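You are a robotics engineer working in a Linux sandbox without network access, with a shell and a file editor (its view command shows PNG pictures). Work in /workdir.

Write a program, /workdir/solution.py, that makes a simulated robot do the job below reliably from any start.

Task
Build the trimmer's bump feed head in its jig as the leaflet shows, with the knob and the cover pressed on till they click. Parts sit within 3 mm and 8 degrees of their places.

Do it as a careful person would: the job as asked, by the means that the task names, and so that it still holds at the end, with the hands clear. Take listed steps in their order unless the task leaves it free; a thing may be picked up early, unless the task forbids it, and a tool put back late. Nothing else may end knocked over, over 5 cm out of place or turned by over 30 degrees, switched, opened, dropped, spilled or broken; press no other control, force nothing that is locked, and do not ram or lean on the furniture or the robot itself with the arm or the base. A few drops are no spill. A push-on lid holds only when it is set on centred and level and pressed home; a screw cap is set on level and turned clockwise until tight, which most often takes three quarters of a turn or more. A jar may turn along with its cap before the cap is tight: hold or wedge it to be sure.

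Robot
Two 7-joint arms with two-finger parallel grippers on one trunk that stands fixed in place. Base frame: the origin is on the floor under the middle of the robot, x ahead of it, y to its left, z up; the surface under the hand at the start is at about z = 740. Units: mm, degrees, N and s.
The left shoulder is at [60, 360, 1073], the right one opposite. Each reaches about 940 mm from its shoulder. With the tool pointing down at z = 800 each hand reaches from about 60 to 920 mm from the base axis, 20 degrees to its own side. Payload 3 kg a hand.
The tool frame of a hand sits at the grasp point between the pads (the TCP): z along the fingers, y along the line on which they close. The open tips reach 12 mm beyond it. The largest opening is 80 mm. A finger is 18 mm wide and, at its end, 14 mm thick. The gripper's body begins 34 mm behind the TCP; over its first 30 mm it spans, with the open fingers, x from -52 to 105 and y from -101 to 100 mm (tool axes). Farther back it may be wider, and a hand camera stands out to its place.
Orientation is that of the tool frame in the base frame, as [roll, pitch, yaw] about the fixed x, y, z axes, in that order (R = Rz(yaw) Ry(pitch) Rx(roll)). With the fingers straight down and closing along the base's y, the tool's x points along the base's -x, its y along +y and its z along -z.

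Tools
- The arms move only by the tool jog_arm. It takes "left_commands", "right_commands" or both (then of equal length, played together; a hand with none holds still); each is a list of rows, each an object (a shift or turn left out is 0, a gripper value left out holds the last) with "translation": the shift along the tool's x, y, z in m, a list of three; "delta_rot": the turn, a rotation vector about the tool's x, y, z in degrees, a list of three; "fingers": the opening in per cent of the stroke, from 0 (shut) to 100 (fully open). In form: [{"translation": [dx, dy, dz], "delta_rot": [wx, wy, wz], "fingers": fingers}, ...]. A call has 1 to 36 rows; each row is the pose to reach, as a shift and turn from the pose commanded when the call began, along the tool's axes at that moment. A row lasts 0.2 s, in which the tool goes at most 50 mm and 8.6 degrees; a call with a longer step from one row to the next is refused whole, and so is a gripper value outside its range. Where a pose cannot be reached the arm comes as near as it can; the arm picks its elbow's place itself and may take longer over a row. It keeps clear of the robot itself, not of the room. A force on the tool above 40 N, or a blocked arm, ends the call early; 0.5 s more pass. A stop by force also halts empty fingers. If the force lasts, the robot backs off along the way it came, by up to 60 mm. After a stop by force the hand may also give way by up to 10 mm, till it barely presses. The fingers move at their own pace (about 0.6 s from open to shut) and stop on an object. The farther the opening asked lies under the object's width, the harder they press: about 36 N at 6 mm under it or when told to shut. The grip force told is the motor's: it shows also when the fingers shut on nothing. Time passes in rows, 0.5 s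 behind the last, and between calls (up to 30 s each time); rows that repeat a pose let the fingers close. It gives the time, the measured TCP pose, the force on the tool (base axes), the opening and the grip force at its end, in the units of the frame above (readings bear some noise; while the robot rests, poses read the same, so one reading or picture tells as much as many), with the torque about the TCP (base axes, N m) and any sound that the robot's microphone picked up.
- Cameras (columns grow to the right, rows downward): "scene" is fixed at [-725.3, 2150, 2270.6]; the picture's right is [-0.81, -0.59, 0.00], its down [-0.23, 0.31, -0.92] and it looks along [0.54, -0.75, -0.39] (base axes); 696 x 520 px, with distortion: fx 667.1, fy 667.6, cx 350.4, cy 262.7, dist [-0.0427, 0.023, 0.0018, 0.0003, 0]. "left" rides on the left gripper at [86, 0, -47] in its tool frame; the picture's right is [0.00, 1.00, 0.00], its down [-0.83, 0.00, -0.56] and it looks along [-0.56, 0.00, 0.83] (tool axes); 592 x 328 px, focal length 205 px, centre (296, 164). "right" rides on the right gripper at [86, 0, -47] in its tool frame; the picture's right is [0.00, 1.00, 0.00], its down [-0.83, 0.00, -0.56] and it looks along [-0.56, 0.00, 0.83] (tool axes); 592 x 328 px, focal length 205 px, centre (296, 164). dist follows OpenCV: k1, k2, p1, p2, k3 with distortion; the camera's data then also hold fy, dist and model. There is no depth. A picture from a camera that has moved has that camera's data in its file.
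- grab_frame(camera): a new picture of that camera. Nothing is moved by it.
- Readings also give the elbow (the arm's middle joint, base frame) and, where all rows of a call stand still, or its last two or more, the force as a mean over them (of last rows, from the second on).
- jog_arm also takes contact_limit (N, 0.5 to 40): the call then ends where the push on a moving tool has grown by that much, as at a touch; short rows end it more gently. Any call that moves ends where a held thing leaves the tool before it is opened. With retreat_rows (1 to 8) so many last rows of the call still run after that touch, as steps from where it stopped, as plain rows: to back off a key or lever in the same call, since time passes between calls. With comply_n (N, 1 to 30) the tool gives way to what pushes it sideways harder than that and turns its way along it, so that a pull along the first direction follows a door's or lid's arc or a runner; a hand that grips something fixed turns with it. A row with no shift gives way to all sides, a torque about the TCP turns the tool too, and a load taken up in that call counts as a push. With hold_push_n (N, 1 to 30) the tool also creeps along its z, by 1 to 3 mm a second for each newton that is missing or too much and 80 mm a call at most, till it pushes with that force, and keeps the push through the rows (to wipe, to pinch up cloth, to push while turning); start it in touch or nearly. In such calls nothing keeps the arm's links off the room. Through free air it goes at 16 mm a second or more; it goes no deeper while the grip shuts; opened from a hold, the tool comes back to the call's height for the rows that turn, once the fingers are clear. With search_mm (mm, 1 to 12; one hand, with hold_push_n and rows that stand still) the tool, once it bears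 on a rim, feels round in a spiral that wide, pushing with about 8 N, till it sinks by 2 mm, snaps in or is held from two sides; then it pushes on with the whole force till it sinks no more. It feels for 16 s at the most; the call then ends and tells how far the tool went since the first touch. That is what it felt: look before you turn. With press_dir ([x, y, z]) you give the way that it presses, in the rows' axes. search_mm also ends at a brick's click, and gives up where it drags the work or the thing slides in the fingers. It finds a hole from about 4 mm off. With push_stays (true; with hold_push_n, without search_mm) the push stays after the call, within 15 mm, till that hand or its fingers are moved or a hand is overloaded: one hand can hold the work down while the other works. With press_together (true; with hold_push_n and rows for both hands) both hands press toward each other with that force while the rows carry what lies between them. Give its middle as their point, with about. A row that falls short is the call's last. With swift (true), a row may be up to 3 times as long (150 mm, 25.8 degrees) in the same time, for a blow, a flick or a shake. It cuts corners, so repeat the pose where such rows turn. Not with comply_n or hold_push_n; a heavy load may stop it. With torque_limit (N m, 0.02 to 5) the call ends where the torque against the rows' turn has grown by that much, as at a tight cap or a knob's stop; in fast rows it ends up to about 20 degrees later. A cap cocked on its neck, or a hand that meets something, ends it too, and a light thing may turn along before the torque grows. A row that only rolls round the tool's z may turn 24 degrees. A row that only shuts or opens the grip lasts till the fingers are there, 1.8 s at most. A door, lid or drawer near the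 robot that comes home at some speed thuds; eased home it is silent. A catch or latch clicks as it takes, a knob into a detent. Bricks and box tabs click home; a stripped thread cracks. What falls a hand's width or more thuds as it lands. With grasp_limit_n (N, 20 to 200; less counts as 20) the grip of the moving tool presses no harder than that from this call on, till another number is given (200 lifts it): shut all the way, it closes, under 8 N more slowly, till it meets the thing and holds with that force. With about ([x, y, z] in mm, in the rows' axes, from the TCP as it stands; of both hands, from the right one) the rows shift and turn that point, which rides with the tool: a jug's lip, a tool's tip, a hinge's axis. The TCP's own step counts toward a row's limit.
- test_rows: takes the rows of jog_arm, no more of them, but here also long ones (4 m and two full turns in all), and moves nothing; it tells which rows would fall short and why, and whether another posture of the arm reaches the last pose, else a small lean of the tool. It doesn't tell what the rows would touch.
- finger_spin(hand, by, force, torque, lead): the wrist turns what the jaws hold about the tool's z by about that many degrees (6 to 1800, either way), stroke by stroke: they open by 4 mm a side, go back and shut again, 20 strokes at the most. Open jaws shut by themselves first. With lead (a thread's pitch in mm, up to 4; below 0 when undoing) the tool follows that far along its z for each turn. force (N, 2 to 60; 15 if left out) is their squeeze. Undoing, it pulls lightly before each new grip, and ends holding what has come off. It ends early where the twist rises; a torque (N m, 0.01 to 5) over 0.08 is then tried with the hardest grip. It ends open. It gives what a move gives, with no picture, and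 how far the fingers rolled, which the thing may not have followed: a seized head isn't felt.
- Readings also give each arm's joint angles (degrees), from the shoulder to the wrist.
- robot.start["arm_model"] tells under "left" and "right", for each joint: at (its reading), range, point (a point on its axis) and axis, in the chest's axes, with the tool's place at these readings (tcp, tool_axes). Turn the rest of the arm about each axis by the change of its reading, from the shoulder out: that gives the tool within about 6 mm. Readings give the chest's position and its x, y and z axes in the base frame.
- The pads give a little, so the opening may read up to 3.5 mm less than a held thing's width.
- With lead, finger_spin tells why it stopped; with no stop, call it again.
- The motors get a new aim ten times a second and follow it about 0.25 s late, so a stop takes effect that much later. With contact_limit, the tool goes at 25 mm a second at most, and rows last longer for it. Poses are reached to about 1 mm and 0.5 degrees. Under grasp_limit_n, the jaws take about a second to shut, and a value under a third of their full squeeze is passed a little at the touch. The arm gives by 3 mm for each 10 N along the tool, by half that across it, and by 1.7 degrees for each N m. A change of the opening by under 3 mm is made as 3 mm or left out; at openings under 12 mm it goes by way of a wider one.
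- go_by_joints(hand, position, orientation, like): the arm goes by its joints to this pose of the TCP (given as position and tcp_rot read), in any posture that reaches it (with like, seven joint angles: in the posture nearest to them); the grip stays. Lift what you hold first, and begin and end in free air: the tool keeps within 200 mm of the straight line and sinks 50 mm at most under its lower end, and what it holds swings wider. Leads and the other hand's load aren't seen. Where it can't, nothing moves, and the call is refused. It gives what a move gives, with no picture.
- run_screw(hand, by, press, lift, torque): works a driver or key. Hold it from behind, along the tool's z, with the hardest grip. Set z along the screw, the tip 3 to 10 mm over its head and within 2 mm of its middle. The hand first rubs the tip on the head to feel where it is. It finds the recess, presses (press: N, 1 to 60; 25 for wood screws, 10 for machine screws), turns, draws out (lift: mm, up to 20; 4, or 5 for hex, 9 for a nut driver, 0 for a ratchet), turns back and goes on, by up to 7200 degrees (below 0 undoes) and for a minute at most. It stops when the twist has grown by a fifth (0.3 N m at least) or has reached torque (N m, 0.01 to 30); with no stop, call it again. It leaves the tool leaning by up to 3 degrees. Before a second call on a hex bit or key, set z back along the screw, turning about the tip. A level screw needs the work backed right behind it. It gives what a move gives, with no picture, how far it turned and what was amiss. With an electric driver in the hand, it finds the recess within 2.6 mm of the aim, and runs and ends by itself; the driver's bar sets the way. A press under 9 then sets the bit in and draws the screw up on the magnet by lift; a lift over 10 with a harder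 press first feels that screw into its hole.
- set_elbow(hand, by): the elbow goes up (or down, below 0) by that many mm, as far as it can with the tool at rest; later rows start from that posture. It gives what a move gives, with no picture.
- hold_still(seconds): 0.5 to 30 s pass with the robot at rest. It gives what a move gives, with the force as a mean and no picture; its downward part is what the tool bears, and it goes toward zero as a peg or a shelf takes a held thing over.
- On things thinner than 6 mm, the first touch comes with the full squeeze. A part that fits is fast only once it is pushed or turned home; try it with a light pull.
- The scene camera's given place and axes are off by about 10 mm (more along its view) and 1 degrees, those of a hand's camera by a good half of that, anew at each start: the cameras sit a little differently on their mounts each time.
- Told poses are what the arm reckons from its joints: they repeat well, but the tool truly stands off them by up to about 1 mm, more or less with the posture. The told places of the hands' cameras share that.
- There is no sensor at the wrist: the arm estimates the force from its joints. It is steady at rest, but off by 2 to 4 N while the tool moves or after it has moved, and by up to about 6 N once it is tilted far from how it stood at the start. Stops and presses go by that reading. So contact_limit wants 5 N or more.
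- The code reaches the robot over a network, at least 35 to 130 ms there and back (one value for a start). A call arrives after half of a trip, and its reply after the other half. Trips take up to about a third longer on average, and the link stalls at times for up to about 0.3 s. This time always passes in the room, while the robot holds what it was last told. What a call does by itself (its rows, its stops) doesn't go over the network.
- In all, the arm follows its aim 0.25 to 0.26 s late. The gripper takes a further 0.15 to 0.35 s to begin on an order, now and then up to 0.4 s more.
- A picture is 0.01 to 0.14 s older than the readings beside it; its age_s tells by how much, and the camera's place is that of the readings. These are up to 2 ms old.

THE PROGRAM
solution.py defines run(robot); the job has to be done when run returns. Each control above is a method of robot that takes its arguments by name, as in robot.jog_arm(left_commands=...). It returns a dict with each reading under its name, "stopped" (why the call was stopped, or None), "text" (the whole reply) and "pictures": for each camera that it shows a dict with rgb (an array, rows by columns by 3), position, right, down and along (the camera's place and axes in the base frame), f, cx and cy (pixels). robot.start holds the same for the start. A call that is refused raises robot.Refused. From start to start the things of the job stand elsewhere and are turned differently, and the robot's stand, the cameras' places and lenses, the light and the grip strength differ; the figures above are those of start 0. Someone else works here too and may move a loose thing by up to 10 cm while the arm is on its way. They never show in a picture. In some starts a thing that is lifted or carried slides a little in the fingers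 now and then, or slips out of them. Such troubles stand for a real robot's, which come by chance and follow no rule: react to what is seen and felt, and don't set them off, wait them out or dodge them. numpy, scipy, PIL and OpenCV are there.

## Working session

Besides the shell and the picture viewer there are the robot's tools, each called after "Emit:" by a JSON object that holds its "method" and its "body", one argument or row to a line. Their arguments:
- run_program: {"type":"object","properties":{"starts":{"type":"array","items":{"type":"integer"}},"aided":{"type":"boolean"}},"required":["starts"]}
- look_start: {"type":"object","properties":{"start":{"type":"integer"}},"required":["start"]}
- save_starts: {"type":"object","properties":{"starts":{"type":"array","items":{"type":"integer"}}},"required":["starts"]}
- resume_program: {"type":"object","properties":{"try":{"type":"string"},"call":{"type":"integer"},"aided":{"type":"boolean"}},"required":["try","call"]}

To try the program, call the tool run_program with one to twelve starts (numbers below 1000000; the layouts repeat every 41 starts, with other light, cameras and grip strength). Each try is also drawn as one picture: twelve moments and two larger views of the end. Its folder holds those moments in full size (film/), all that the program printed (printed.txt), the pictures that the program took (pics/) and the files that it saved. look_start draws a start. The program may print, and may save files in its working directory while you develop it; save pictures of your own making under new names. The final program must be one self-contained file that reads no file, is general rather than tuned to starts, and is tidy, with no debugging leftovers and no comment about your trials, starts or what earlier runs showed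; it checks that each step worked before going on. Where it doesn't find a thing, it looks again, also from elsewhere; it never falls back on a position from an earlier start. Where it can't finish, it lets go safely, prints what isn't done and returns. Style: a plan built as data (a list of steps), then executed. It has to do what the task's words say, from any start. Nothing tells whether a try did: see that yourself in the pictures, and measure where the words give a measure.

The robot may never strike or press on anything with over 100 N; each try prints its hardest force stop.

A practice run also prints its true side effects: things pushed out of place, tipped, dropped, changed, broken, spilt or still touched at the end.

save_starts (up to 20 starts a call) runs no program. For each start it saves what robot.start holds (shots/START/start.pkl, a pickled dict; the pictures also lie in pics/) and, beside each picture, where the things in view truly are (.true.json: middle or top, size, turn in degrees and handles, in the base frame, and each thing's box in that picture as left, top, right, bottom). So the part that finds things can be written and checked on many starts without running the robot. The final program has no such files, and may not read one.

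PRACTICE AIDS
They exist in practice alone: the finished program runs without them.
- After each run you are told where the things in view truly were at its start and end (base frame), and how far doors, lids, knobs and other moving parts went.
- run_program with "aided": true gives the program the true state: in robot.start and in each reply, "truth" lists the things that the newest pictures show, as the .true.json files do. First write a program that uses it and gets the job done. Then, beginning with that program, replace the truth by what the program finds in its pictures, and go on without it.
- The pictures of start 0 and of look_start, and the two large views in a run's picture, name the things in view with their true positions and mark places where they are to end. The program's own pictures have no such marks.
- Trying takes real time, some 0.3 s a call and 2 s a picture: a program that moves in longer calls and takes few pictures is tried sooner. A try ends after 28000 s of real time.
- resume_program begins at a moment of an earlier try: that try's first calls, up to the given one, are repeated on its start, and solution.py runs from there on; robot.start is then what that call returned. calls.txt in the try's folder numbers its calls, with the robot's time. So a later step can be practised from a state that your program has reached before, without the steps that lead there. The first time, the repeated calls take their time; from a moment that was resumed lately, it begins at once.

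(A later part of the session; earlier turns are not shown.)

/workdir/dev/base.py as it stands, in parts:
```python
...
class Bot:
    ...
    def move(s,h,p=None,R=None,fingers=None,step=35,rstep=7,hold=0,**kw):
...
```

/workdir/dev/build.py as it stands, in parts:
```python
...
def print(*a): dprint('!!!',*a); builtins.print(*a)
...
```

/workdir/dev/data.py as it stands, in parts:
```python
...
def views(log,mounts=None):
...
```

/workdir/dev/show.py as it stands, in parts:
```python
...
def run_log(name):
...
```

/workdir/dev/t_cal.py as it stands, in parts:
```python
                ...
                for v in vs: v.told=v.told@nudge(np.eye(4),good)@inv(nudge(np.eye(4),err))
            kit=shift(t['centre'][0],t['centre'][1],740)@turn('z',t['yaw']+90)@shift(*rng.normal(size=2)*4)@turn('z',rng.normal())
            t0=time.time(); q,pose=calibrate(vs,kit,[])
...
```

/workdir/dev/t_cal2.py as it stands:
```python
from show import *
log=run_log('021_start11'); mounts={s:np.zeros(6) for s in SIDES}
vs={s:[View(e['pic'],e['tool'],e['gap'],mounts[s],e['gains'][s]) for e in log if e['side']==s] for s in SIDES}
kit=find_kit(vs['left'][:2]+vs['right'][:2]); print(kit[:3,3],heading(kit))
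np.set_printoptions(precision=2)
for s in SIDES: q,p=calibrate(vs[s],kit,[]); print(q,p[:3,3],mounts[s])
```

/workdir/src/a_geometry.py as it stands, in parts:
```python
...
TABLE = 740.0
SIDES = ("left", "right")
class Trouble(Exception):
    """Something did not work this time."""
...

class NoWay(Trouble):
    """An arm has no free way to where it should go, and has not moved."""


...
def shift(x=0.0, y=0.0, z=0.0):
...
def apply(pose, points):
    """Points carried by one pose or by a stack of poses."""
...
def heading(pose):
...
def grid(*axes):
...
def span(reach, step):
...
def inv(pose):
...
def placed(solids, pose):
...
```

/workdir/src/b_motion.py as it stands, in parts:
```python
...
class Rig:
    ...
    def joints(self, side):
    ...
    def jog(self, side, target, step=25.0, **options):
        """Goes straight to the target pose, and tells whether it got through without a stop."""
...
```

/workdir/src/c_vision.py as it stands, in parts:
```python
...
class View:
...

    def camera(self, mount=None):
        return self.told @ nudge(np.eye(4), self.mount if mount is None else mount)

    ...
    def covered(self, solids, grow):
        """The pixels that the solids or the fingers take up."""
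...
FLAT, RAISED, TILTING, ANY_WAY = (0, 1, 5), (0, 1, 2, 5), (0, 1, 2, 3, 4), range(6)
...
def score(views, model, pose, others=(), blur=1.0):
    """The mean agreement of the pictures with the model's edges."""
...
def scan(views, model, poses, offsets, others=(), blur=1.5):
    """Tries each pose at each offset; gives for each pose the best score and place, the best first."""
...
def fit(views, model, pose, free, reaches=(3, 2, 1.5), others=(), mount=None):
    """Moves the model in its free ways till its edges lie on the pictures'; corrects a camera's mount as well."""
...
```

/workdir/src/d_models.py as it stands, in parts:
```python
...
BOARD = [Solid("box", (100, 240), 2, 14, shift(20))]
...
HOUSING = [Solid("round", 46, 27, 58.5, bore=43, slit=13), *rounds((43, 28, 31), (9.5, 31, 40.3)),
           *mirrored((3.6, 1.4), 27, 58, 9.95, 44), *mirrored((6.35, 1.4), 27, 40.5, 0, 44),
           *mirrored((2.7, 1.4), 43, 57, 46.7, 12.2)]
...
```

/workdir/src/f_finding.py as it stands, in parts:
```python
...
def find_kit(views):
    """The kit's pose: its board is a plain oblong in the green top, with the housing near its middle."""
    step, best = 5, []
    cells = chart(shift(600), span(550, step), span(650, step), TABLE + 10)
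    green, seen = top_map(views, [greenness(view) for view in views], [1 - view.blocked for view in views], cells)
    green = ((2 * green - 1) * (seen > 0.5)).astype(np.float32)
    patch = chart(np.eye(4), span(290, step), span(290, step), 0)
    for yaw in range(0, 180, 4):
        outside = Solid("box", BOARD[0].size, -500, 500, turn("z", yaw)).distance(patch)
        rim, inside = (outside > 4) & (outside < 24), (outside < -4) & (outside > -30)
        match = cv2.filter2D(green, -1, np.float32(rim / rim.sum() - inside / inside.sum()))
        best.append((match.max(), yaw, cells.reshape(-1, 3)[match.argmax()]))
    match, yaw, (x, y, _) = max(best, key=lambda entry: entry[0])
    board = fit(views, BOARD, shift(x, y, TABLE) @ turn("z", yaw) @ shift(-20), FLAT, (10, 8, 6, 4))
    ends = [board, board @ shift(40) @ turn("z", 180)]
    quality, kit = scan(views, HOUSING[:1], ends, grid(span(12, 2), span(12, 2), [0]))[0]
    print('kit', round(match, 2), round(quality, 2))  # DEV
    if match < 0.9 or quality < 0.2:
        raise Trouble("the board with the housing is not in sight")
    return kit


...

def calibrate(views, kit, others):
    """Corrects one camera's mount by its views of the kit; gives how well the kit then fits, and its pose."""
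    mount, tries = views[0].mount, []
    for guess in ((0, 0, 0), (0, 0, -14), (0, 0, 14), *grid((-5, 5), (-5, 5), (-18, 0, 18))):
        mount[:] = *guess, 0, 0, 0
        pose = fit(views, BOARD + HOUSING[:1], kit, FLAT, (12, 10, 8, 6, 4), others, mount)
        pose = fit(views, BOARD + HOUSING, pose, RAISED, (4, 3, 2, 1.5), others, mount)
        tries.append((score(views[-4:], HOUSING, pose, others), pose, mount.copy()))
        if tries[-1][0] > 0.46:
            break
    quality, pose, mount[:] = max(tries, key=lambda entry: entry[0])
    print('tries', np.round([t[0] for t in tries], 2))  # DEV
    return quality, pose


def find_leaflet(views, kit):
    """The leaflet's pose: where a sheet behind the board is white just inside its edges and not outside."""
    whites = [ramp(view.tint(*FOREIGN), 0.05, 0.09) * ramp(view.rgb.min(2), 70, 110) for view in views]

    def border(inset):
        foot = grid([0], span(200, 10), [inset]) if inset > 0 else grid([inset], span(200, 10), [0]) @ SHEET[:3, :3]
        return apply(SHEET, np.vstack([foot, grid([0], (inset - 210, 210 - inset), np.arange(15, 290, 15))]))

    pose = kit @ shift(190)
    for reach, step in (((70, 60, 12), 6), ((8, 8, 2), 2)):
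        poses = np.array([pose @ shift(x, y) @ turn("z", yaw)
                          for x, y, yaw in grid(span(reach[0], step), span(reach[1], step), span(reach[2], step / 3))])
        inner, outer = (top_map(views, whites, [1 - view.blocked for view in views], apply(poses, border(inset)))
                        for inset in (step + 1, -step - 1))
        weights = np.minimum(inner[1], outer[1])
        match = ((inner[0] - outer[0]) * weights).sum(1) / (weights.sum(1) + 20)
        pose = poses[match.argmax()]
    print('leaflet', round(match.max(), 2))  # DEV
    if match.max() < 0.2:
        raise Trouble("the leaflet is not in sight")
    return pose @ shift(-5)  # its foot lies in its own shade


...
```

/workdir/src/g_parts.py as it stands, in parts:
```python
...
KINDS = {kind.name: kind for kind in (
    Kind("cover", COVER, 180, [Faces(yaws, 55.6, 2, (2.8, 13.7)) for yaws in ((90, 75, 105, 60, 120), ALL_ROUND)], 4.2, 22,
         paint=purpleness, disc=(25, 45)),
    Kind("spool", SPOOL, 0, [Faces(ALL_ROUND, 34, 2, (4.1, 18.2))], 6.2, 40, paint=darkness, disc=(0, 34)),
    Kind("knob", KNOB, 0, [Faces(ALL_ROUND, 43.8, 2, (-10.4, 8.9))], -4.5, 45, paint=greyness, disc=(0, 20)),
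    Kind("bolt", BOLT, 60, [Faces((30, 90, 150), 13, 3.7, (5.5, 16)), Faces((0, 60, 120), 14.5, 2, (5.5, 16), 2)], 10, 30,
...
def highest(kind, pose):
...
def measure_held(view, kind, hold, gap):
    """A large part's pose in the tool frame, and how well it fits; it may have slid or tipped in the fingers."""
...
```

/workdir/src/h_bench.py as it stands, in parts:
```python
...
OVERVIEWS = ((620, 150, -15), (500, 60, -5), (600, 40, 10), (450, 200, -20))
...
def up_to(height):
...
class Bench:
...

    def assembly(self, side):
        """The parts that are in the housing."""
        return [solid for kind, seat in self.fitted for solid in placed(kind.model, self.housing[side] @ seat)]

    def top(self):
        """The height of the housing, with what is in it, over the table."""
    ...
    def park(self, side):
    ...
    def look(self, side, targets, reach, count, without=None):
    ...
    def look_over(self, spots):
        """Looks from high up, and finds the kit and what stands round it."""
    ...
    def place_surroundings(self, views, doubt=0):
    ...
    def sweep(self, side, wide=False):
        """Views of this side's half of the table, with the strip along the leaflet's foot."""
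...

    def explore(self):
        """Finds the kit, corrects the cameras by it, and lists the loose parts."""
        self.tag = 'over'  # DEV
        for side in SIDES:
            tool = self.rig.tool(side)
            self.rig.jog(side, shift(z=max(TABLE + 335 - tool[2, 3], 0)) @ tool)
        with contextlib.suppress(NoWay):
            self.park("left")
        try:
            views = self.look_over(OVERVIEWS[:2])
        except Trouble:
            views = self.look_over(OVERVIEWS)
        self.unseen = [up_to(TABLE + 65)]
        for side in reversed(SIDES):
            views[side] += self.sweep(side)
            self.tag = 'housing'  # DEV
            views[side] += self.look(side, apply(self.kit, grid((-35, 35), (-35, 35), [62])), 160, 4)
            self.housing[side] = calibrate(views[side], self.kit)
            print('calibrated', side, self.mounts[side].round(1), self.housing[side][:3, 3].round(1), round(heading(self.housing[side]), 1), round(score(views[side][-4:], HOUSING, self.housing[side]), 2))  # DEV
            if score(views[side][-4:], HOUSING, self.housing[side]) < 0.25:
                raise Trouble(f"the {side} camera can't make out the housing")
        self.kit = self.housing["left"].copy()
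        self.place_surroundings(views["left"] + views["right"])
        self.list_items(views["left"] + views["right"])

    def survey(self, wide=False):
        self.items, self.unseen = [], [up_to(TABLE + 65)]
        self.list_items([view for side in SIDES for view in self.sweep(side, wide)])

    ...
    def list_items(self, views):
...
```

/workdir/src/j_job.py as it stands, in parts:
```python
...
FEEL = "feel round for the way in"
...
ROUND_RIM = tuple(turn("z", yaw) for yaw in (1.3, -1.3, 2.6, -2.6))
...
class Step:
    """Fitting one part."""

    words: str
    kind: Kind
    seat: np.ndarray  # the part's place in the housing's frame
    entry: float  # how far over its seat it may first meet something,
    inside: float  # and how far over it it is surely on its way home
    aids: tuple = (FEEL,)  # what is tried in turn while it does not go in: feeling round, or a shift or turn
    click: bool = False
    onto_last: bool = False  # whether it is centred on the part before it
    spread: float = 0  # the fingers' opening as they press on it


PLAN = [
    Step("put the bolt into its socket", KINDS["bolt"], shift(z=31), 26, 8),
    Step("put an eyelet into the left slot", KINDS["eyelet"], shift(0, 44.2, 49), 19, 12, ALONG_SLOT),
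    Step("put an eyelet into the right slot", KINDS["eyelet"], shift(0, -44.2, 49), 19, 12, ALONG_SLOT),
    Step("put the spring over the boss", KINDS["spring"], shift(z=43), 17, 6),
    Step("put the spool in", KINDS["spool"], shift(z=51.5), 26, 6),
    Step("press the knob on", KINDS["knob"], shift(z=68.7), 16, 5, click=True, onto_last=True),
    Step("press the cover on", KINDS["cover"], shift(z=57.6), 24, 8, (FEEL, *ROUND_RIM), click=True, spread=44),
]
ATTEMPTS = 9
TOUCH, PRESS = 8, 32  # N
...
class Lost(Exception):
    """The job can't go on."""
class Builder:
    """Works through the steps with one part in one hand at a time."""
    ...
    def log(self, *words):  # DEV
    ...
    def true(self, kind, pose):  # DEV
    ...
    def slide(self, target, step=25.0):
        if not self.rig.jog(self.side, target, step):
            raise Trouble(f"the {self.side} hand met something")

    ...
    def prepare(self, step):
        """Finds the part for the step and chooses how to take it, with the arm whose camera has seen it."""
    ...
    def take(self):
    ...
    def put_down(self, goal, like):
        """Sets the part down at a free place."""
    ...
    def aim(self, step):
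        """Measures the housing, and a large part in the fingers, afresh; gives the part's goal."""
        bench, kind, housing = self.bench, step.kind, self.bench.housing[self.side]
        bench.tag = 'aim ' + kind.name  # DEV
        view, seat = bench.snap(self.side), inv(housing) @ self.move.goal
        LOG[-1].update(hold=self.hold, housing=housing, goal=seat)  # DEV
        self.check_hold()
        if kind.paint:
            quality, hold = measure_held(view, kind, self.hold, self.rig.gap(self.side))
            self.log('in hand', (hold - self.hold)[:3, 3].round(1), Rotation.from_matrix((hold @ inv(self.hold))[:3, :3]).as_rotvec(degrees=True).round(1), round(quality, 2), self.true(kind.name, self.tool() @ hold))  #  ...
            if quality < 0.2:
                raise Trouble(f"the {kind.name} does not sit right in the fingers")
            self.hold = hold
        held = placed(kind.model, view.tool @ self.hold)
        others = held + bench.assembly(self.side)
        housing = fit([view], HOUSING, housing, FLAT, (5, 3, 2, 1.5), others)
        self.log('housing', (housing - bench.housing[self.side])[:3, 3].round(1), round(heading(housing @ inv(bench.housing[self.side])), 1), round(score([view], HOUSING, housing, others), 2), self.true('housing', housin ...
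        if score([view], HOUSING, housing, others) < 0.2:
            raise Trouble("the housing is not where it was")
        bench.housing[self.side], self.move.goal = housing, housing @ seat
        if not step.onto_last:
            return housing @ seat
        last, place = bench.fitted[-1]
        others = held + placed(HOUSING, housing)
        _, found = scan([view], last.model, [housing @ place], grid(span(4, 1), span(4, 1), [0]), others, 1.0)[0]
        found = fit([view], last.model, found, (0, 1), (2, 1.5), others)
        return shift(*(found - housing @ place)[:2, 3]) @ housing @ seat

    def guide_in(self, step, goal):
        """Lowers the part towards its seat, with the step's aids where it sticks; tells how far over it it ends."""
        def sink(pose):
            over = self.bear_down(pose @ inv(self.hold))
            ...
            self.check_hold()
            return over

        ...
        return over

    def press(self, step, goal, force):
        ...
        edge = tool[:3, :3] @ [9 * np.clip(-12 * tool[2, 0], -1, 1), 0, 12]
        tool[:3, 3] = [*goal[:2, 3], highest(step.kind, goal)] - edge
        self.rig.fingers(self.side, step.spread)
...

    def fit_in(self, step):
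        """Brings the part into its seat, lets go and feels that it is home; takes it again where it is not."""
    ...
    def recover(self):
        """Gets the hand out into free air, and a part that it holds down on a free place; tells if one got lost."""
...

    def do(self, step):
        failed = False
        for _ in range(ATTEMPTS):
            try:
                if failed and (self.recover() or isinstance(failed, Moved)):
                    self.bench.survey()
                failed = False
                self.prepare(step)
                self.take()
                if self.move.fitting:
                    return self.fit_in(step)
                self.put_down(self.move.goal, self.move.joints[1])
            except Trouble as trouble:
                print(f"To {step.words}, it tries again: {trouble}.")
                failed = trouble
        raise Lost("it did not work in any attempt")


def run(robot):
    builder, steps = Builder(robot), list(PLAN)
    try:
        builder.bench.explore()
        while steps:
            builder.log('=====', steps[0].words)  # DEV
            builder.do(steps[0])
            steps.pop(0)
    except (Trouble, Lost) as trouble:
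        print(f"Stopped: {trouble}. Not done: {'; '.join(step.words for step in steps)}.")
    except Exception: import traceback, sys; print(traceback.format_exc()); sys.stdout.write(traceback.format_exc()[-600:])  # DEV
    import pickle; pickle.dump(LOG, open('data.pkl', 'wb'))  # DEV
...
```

```bash
cd /workdir && python3 - <<'EOF'
p='src/f_finding.py'; s=open(p).read()
old=s[s.index('def calibrate'):s.index('def find_leaflet')]
new='''def calibrate(views, kit, others):
    """Corrects one camera's mount by its views of the kit; gives how well the kit then fits, and its pose."""
    mount, tries = views[0].mount, []
    for guess in ((0, 0, 0), (0, 0, -14), (0, 0, 14), *grid((-5, 5), (-5, 5), (-14, 14))):
        mount[:] = *guess, 0, 0, 0
        pose = fit(views, BOARD, kit, FLAT, (20, 14, 10), others, mount)
        pose = fit(views, BOARD + HOUSING[:1], pose, FLAT, (10, 8, 6, 4), others, mount)
        pose = fit(views, BOARD + HOUSING, pose, RAISED, (4, 3, 2, 1.5), others, mount)
        tries.append((score(views[-4:], HOUSING, pose, others), pose, mount.copy()))
        if tries[-1][0] > 0.45:
            break
    quality, pose, mount[:] = max(tries, key=lambda entry: entry[0])
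    print('tries', np.round([t[0] for t in tries], 2))  # DEV
    return quality, pose


'''
open(p,'w').write(s.replace(old,new))
EOF
cd dev; python3 t_cal2.py; sed -i 's/rng.normal(size=2)\*4/rng.normal(size=2)*10/' t_cal.py; python3 t_cal.py 021_start11 021_start26 021_start4 021_start10 021_start7 021_start1 021_start2 2>&1 | grep -v "^021" | sort | uniq -c
cat > s_aim.py <<'EOF'
from show import *
np.set_printoptions(precision=1)
def new(view,housing,held,inside):
    view=copy.copy(view); view.blocked=view.covered(held,2).astype(np.float32)
    _,h=scan([view],HOUSING,[housing],grid(span(5,1),span(5,1),[0]),inside,1.2)[0]
    h=fit([view],HOUSING,h,FLAT,(3,2,1.5),inside)
    return score([view],HOUSING,h,inside),h
seats={s.kind.name:s.seat for s in PLAN}
for name in sys.argv[1:]:
    for e in run_log(name):
        if 'hold' not in e: continue
        k=KINDS[e['tag'].split()[1]]; v=e['view']; hold=e['hold']
        if k.paint: hold=measure_held(v,k,hold,e['gap'])[1]
        held=placed(k.model,e['tool']@hold); n=[s.kind for s in PLAN].index(k)
        inside=[x for s in PLAN[:n] for x in placed(s.kind.model,e['housing']@s.seat)]
        t=[x for x in e['truth'] if 'housing' in x['name']][0]
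        h0=fit([v],HOUSING,e['housing'],FLAT,(5,3,2,1.5),held+inside); q0=score([v],HOUSING,h0,held+inside)
        q,h=new(v,e['housing'],held,inside)
        f=lambda h:f"{h[:2,3]-t['centre'][:2]} {(heading(h)-t['yaw'])%180-90:.1f}"
        if k.paint: print(name[9:],k.name,e['side'][0],'prior',f(e['housing']),'| old %.2f'%q0,f(h0),'| new %.2f'%q,f(h))
EOF
python3 s_aim.py 021_start{0,1,2,4,5,6,7,8,9,10,26}
```

```text
kit 1.75 0.42
[681.7 -62.5 740. ] 0.6180090481786938
tries [0.51]
0.5129088063638013 [694.17 -69.65 739.88] [  4.08   2.46 -14.26  -0.78   0.02   0.34]
tries [0.52]
0.5233662450487918 [693.53 -69.51 740.71] [-3.31  6.22 -6.78 -0.41 -0.61  0.42]
      1 tries [ 0.   0.1 -0.   0.1  0.1  0.   0.   0.2  0.1  0.   0. ]
      1 tries [0.1 0.1 0.1 0.1 0.1 0.1 0.1 0.1 0.1 0.1 0.1]
      1 tries [0.1 0.1 0.1 0.2 0.2 0.2 0.5]
     21 tries [0.5]
     18 tries [0.6]
0 spool l prior [-1.2  0.2] 0.8 | old 0.43 [-0.8  0.3] 0.1 | new 0.47 [-0.8  0.2] 0.1
0 knob r prior [2.3 0.9] 0.2 | old 0.21 [ 2.2 -0.6] -1.2 | new 0.48 [-0.5  1.2] 0.4
0 cover r prior [ 2.3 -1.6] -1.2 | old 0.15 [ 3.  -0.6] -0.6 | new 0.46 [0.  0.2] -0.4
0 cover r prior [ 2.3 -1.6] -1.2 | old 0.16 [ 3.1 -0.5] -2.2 | new 0.45 [0.1 0.5] 0.0
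0 cover r prior [ 2.3 -1.6] -1.2 | old 0.19 [ 2.8 -0.7] -3.2 | new 0.44 [-0.2  0.4] 0.3
0 cover r prior [ 2.3 -1.6] -1.2 | old 0.16 [ 3.  -0.5] -1.4 | new 0.43 [0.  0.2] -1.0
0 cover r prior [ 2.3 -1.6] -1.2 | old 0.14 [ 2.5 -0.4] -0.6 | new 0.45 [0.1 0.2] -0.6
0 cover r prior [ 2.3 -1.6] -1.2 | old 0.17 [ 3.1 -0.4] -2.5 | new 0.46 [0.2 0.5] -0.3
1 spool l prior [-1.7  0.1] -0.7 | old 0.40 [-0.8 -0.2] 0.1 | new 0.42 [-0.8 -0.2] -0.2
1 knob r prior [-0.6 -0.4] -0.6 | old 0.42 [-0.1 -0.7] -0.1 | new 0.44 [-0.1 -0.7] -0.1
1 cover r prior [-0.1 -0.7] -0.1 | old 0.36 [ 0.  -0.7] -0.1 | new 0.48 [ 0.  -0.7] 0.2
2 spool l prior [-0.2 -0.8] 0.1 | old 0.42 [-0.4 -0.8] 0.0 | new 0.44 [-0.3 -0.8] -0.1
2 knob r prior [1.1 0.3] 0.0 | old 0.49 [0.8 0.3] -0.0 | new 0.52 [0.8 0.3] -0.0
2 cover r prior [-0.2  0.3] -0.0 | old 0.33 [0.1 0.8] -0.1 | new 0.47 [0.1 0.8] -0.1
4 spool r prior [-0.9  0.4] 0.5 | old 0.41 [-0.3  1. ] -0.1 | new 0.44 [-0.3  1.1] -0.0
4 knob r prior [-0.3  1.1] -0.0 | old 0.42 [-0.6  2.5] -0.1 | new 0.47 [-0.6  2.5] -0.1
4 cover l prior [0.6 1.3] -0.2 | old 0.33 [0.6 1.1] 0.3 | new 0.43 [0.6 1.1] 0.1
5 spool l prior [ 0.4 -1.3] 0.0 | old 0.48 [ 0.6 -1.9] 0.1 | new 0.51 [ 0.6 -1.9] 0.1
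5 knob l prior [ 0.6 -1.9] 0.1 | old 0.51 [ 0.9 -1.7] 0.0 | new 0.52 [ 0.9 -1.7] 0.0
5 cover r prior [0.6 0.1] 0.0 | old 0.33 [ 0.6 -0.6] -0.1 | new 0.43 [ 0.6 -0.6] -0.1
6 spool l prior [-0.7 -1. ] -0.3 | old 0.42 [-0.8 -1.1] -0.3 | new 0.45 [-0.8 -1.1] -0.3
6 knob r prior [-0.2  0.1] -0.1 | old 0.53 [0.2 0.4] -0.1 | new 0.54 [0.2 0.4] -0.1
6 cover r prior [0.2 0.4] -0.1 | old 0.35 [0.3 0.4] 0.1 | new 0.46 [0.3 0.4] 0.0
7 spool l prior [0.5 0.2] -1.1 | old 0.43 [0.4 0. ] -0.6 | new 0.44 [0.4 0. ] -0.6
7 knob r prior [ 0.1 -0.4] -0.5 | old 0.50 [-0.2 -0.7] -0.5 | new 0.51 [-0.2 -0.7] -0.5
7 cover r prior [-0.2 -0.7] 0.5 | old 0.30 [-0.1 -0.1] 0.4 | new 0.43 [-0.1 -0.1] 0.4
8 spool l prior [0.  2.1] 0.1 | old 0.45 [0.4 1.5] -0.1 | new 0.49 [0.4 1.5] -0.1
8 knob r prior [ 2.3 -1.8] -0.1 | old 0.45 [-0.2 -0.9] -0.1 | new 0.48 [-0.2 -0.9] -0.1
8 cover r prior [-0.1 -0.9] -0.1 | old 0.33 [-0.1 -0.8] -0.1 | new 0.46 [-0.1 -0.9] -0.1
9 spool l prior [-1.8 -0. ] 0.1 | old 0.37 [-1.6  0.2] 0.0 | new 0.40 [-1.6  0.2] 0.1
9 knob l prior [-1.6  0.2] 0.0 | old 0.41 [-1.4 -0.1] 0.3 | new 0.44 [-1.4 -0.1] 0.3
9 cover r prior [-0.1 -0.5] 0.3 | old 0.35 [ 0.1 -0.7] -0.0 | new 0.47 [ 0.1 -0.6] 0.1
10 spool l prior [ 1.5 -0.1] -1.0 | old 0.46 [ 1.1 -0.1] 0.2 | new 0.48 [ 1.  -0.1] 0.3
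10 knob l prior [ 2.1 -0.1] 0.2 | old 0.47 [ 0.6 -0.2] -0.0 | new 0.47 [ 0.6 -0.2] -0.0
10 cover r prior [1.  0.2] 0.7 | old 0.31 [-0.7  0.3] -0.2 | new 0.40 [-0.6  0.3] 0.4
26 spool l prior [-0.6 -0.9] -0.1 | old 0.47 [-0.5 -0.8] -0.0 | new 0.49 [-0.5 -0.8] -0.1
26 knob r prior [ 0.5 -0.3] 0.1 | old 0.46 [ 0.1 -0.5] 0.4 | new 0.49 [ 0.1 -0.5] 0.4
26 cover r prior [ 0.1 -0.5] 0.3 | old 0.34 [ 0.6 -0.2] 0.1 | new 0.47 [ 0.6 -0.2] 0.2
```

```bash
cd /workdir && python3 - <<'EOF'
def sub(p,old,new,count=1):
    s=open(p).read(); assert s.count(old)>=1,(p,old); open(p,'w').write(s.replace(old,new) if count==0 else s.replace(old,new,count))
# find_kit: keep the board's pose
sub('src/f_finding.py','''    quality, kit = scan(views, HOUSING[:1], ends, grid(span(12, 2), span(12, 2), [0]))[0]
''','''    quality, kit = scan(views, HOUSING[:1], ends, grid(span(12, 2), span(12, 2), [0]))[0]
''')
sub('src/f_finding.py','''        raise Trouble("the board with the housing is not in sight")
    return kit
''','''        raise Trouble("the board with the housing is not in sight")
    return min(ends, key=lambda end: np.abs(end - kit).max())
''')
sub('src/a_geometry.py','''class NoWay(''','''class Displaced(Trouble):
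    """The housing is not where it was last seen."""


class NoWay(''')
sub('src/c_vision.py','''    def camera(self, mount=None):''','''    def past(self, solids):
        """The same picture without what these solids hide."""
        view = copy.copy(self)
        view.blocked = self.covered(solids, 2).astype(np.float32)
        return view

    def camera(self, mount=None):''')
p='src/h_bench.py'
sub(p,'''    def assembly(self, side):
        """The parts that are in the housing."""
        return [solid for kind, seat in self.fitted for solid in placed(kind.model, self.housing[side] @ seat)]
''','''    def assembly(self, housing):
        """The parts that are in the housing."""
        return [solid for kind, seat in self.fitted for solid in placed(kind.model, housing @ seat)]
''')
s=open(p).read()
old=s[s.index('    def explore(self):'):s.index('    def survey(')]
new='''    def explore(self, wide):
        """Finds the kit, corrects the cameras by it, and lists the loose parts."""
        self.tag = 'over'  # DEV
        for side in SIDES:
            tool = self.rig.tool(side)
            self.rig.jog(side, shift(z=max(TABLE + 335 - tool[2, 3], 0)) @ tool)
        self.housing, self.items = {}, []
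        with contextlib.suppress(NoWay):
            self.park("left")
        views = self.look_over(OVERVIEWS[:4 if wide else 2])
        self.unseen, housing = [up_to(TABLE + 65)], {}
        for side in reversed(SIDES):
            views[side] += self.sweep(side)
            self.tag = 'housing'  # DEV
            views[side] += self.look(side, apply(self.kit, grid((-35, 35), (-35, 35), [self.top() + 3])), 160, 4)
            quality, housing[side] = calibrate(views[side], self.kit, self.assembly(self.kit))
            print('calibrated', side, self.mounts[side].round(1), housing[side][:3, 3].round(1), round(heading(housing[side]), 1), round(quality, 2))  # DEV
            if quality < 0.33:
                raise Displaced(f"the {side} camera can't make out the housing")
            self.kit = housing[side]
        self.place_surroundings(views["left"] + views["right"])
        self.list_items(views["left"] + views["right"])
        self.housing = housing

    def measure_housing(self, side, view):
        """Brings the housing's place up to date; it has some play in its jig, and the board may slide."""
        housing, inside = self.housing[side], self.assembly(self.housing[side])
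        for reach in (5, 14):
            _, found = scan([view], HOUSING, [housing], grid(span(reach, 1), span(reach, 1), [0]), inside, 1.2)[0]
            found = fit([view], HOUSING, found, FLAT, (3, 2, 1.5), inside)
            if score([view], HOUSING, found, self.assembly(found)) > 0.28:
                print('housing', (found - housing)[:3, 3].round(1), round(heading(found @ inv(housing)), 1), round(score([view], HOUSING, found, inside), 2))  # DEV
                self.housing[side] = found
                return found
        raise Displaced("the housing is not where it was")

'''
open(p,'w').write(s.replace(old,new))
p='src/j_job.py'
s=open(p).read()
old=s[s.index("        held = placed(kind.model, view.tool @ self.hold)"):s.index("    def guide_in(")]
new='''        view = view.past(placed(kind.model, view.tool @ self.hold))
        housing = bench.measure_housing(self.side, view)
        self.log('   ', self.true('housing', housing @ shift(z=35.9)))  # DEV
        self.move.goal = housing @ seat
        if not step.onto_last:
            return housing @ seat
        (last, place), others = bench.fitted[-1], placed(HOUSING, housing)
        _, found = scan([view], last.model, [housing @ place], grid(span(4, 1), span(4, 1), [0]), others, 1.0)[0]
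        found = fit([view], last.model, found, (0, 1), (2, 1.5), others)
        return shift(*(found - housing @ place)[:2, 3]) @ housing @ seat

'''
s=s.replace(old,new)
s=s.replace('''    spread: float = 0  # the fingers' opening as they press on it
''','''    spread: float = 0  # the fingers' opening as they press on it,
    ledge: float = 0  # and how far under its top they do so
''').replace("(FEEL, *ROUND_RIM), click=True, spread=44),","(FEEL, *ROUND_RIM), click=True,\n         spread=64, ledge=10.9),")
s=s.replace("highest(step.kind, goal)] - edge","highest(step.kind, goal) - step.ledge] - edge")
s=s.replace('''raise Trouble(f"the {self.side} hand met something")''','''raise Trouble(self.rig.state["stopped"])''')
old=s[s.index("    def do(self, step):"):s.index("    except (Trouble, Lost) as trouble:")]
new='''    def do(self, step):
        failed = None
        for _ in range(ATTEMPTS):
            try:
                lost = failed and self.recover()
                if isinstance(failed, Displaced) or not self.bench.housing:
                    self.bench.explore(wide=bool(failed))
                elif lost or isinstance(failed, Moved):
                    self.bench.survey()
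                failed = None
                self.prepare(step)
                self.take()
                if self.move.fitting:
                    return self.fit_in(step)
                self.put_down(self.move.goal, self.move.joints[1])
            except Trouble as trouble:
                print(f"To {step.words}, it tries again: {trouble}.")
                failed = trouble
        raise Lost("it did not work in any attempt")


def run(robot):
    builder, steps = Builder(robot), list(PLAN)
    try:
        while steps:
            builder.log('=====', steps[0].words)  # DEV
            builder.do(steps[0])
            steps.pop(0)
'''
s=s.replace(old,new).replace("except (Trouble, Lost) as trouble:","except Lost as trouble:").replace("ATTEMPTS = 9","ATTEMPTS = 14")
open(p,'w').write(s)
EOF
grep -n "assembly\|\.housing\b" src/*.py | cut -c1-160; python3 dev/build.py dev
```

```text
src/h_bench.py:44:        self.kit, self.housing = np.eye(4), {}
src/h_bench.py:48:    def assembly(self, housing):
src/h_bench.py:165:        self.housing, self.items = {}, []
src/h_bench.py:174:            quality, housing[side] = calibrate(views[side], self.kit, self.assembly(self.kit))
src/h_bench.py:181:        self.housing = housing
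src/h_bench.py:185:        housing, inside = self.housing[side], self.assembly(self.housing[side])
src/h_bench.py:189:            if score([view], HOUSING, found, self.assembly(found)) > 0.28:
src/h_bench.py:191:                self.housing[side] = found
src/h_bench.py:252:            floor = floor_height(self.ground, found.pose[None, :3, 3])[0] + self.housing[side][2, 3] - self.kit[2, 3]
src/i_grips.py:121:    goals = [bench.housing[side] @ seat @ turn("z", yaw) for yaw in range(0, 360, item.kind.period or 20)]
src/j_job.py:186:        bench, kind, housing = self.bench, step.kind, self.bench.housing[self.side]
src/j_job.py:257:                    self.bench.fitted.append((step.kind, inv(self.bench.housing[self.side]) @ goal))
src/j_job.py:292:                if isinstance(failed, Displaced) or not self.bench.housing:
1845 lines
```

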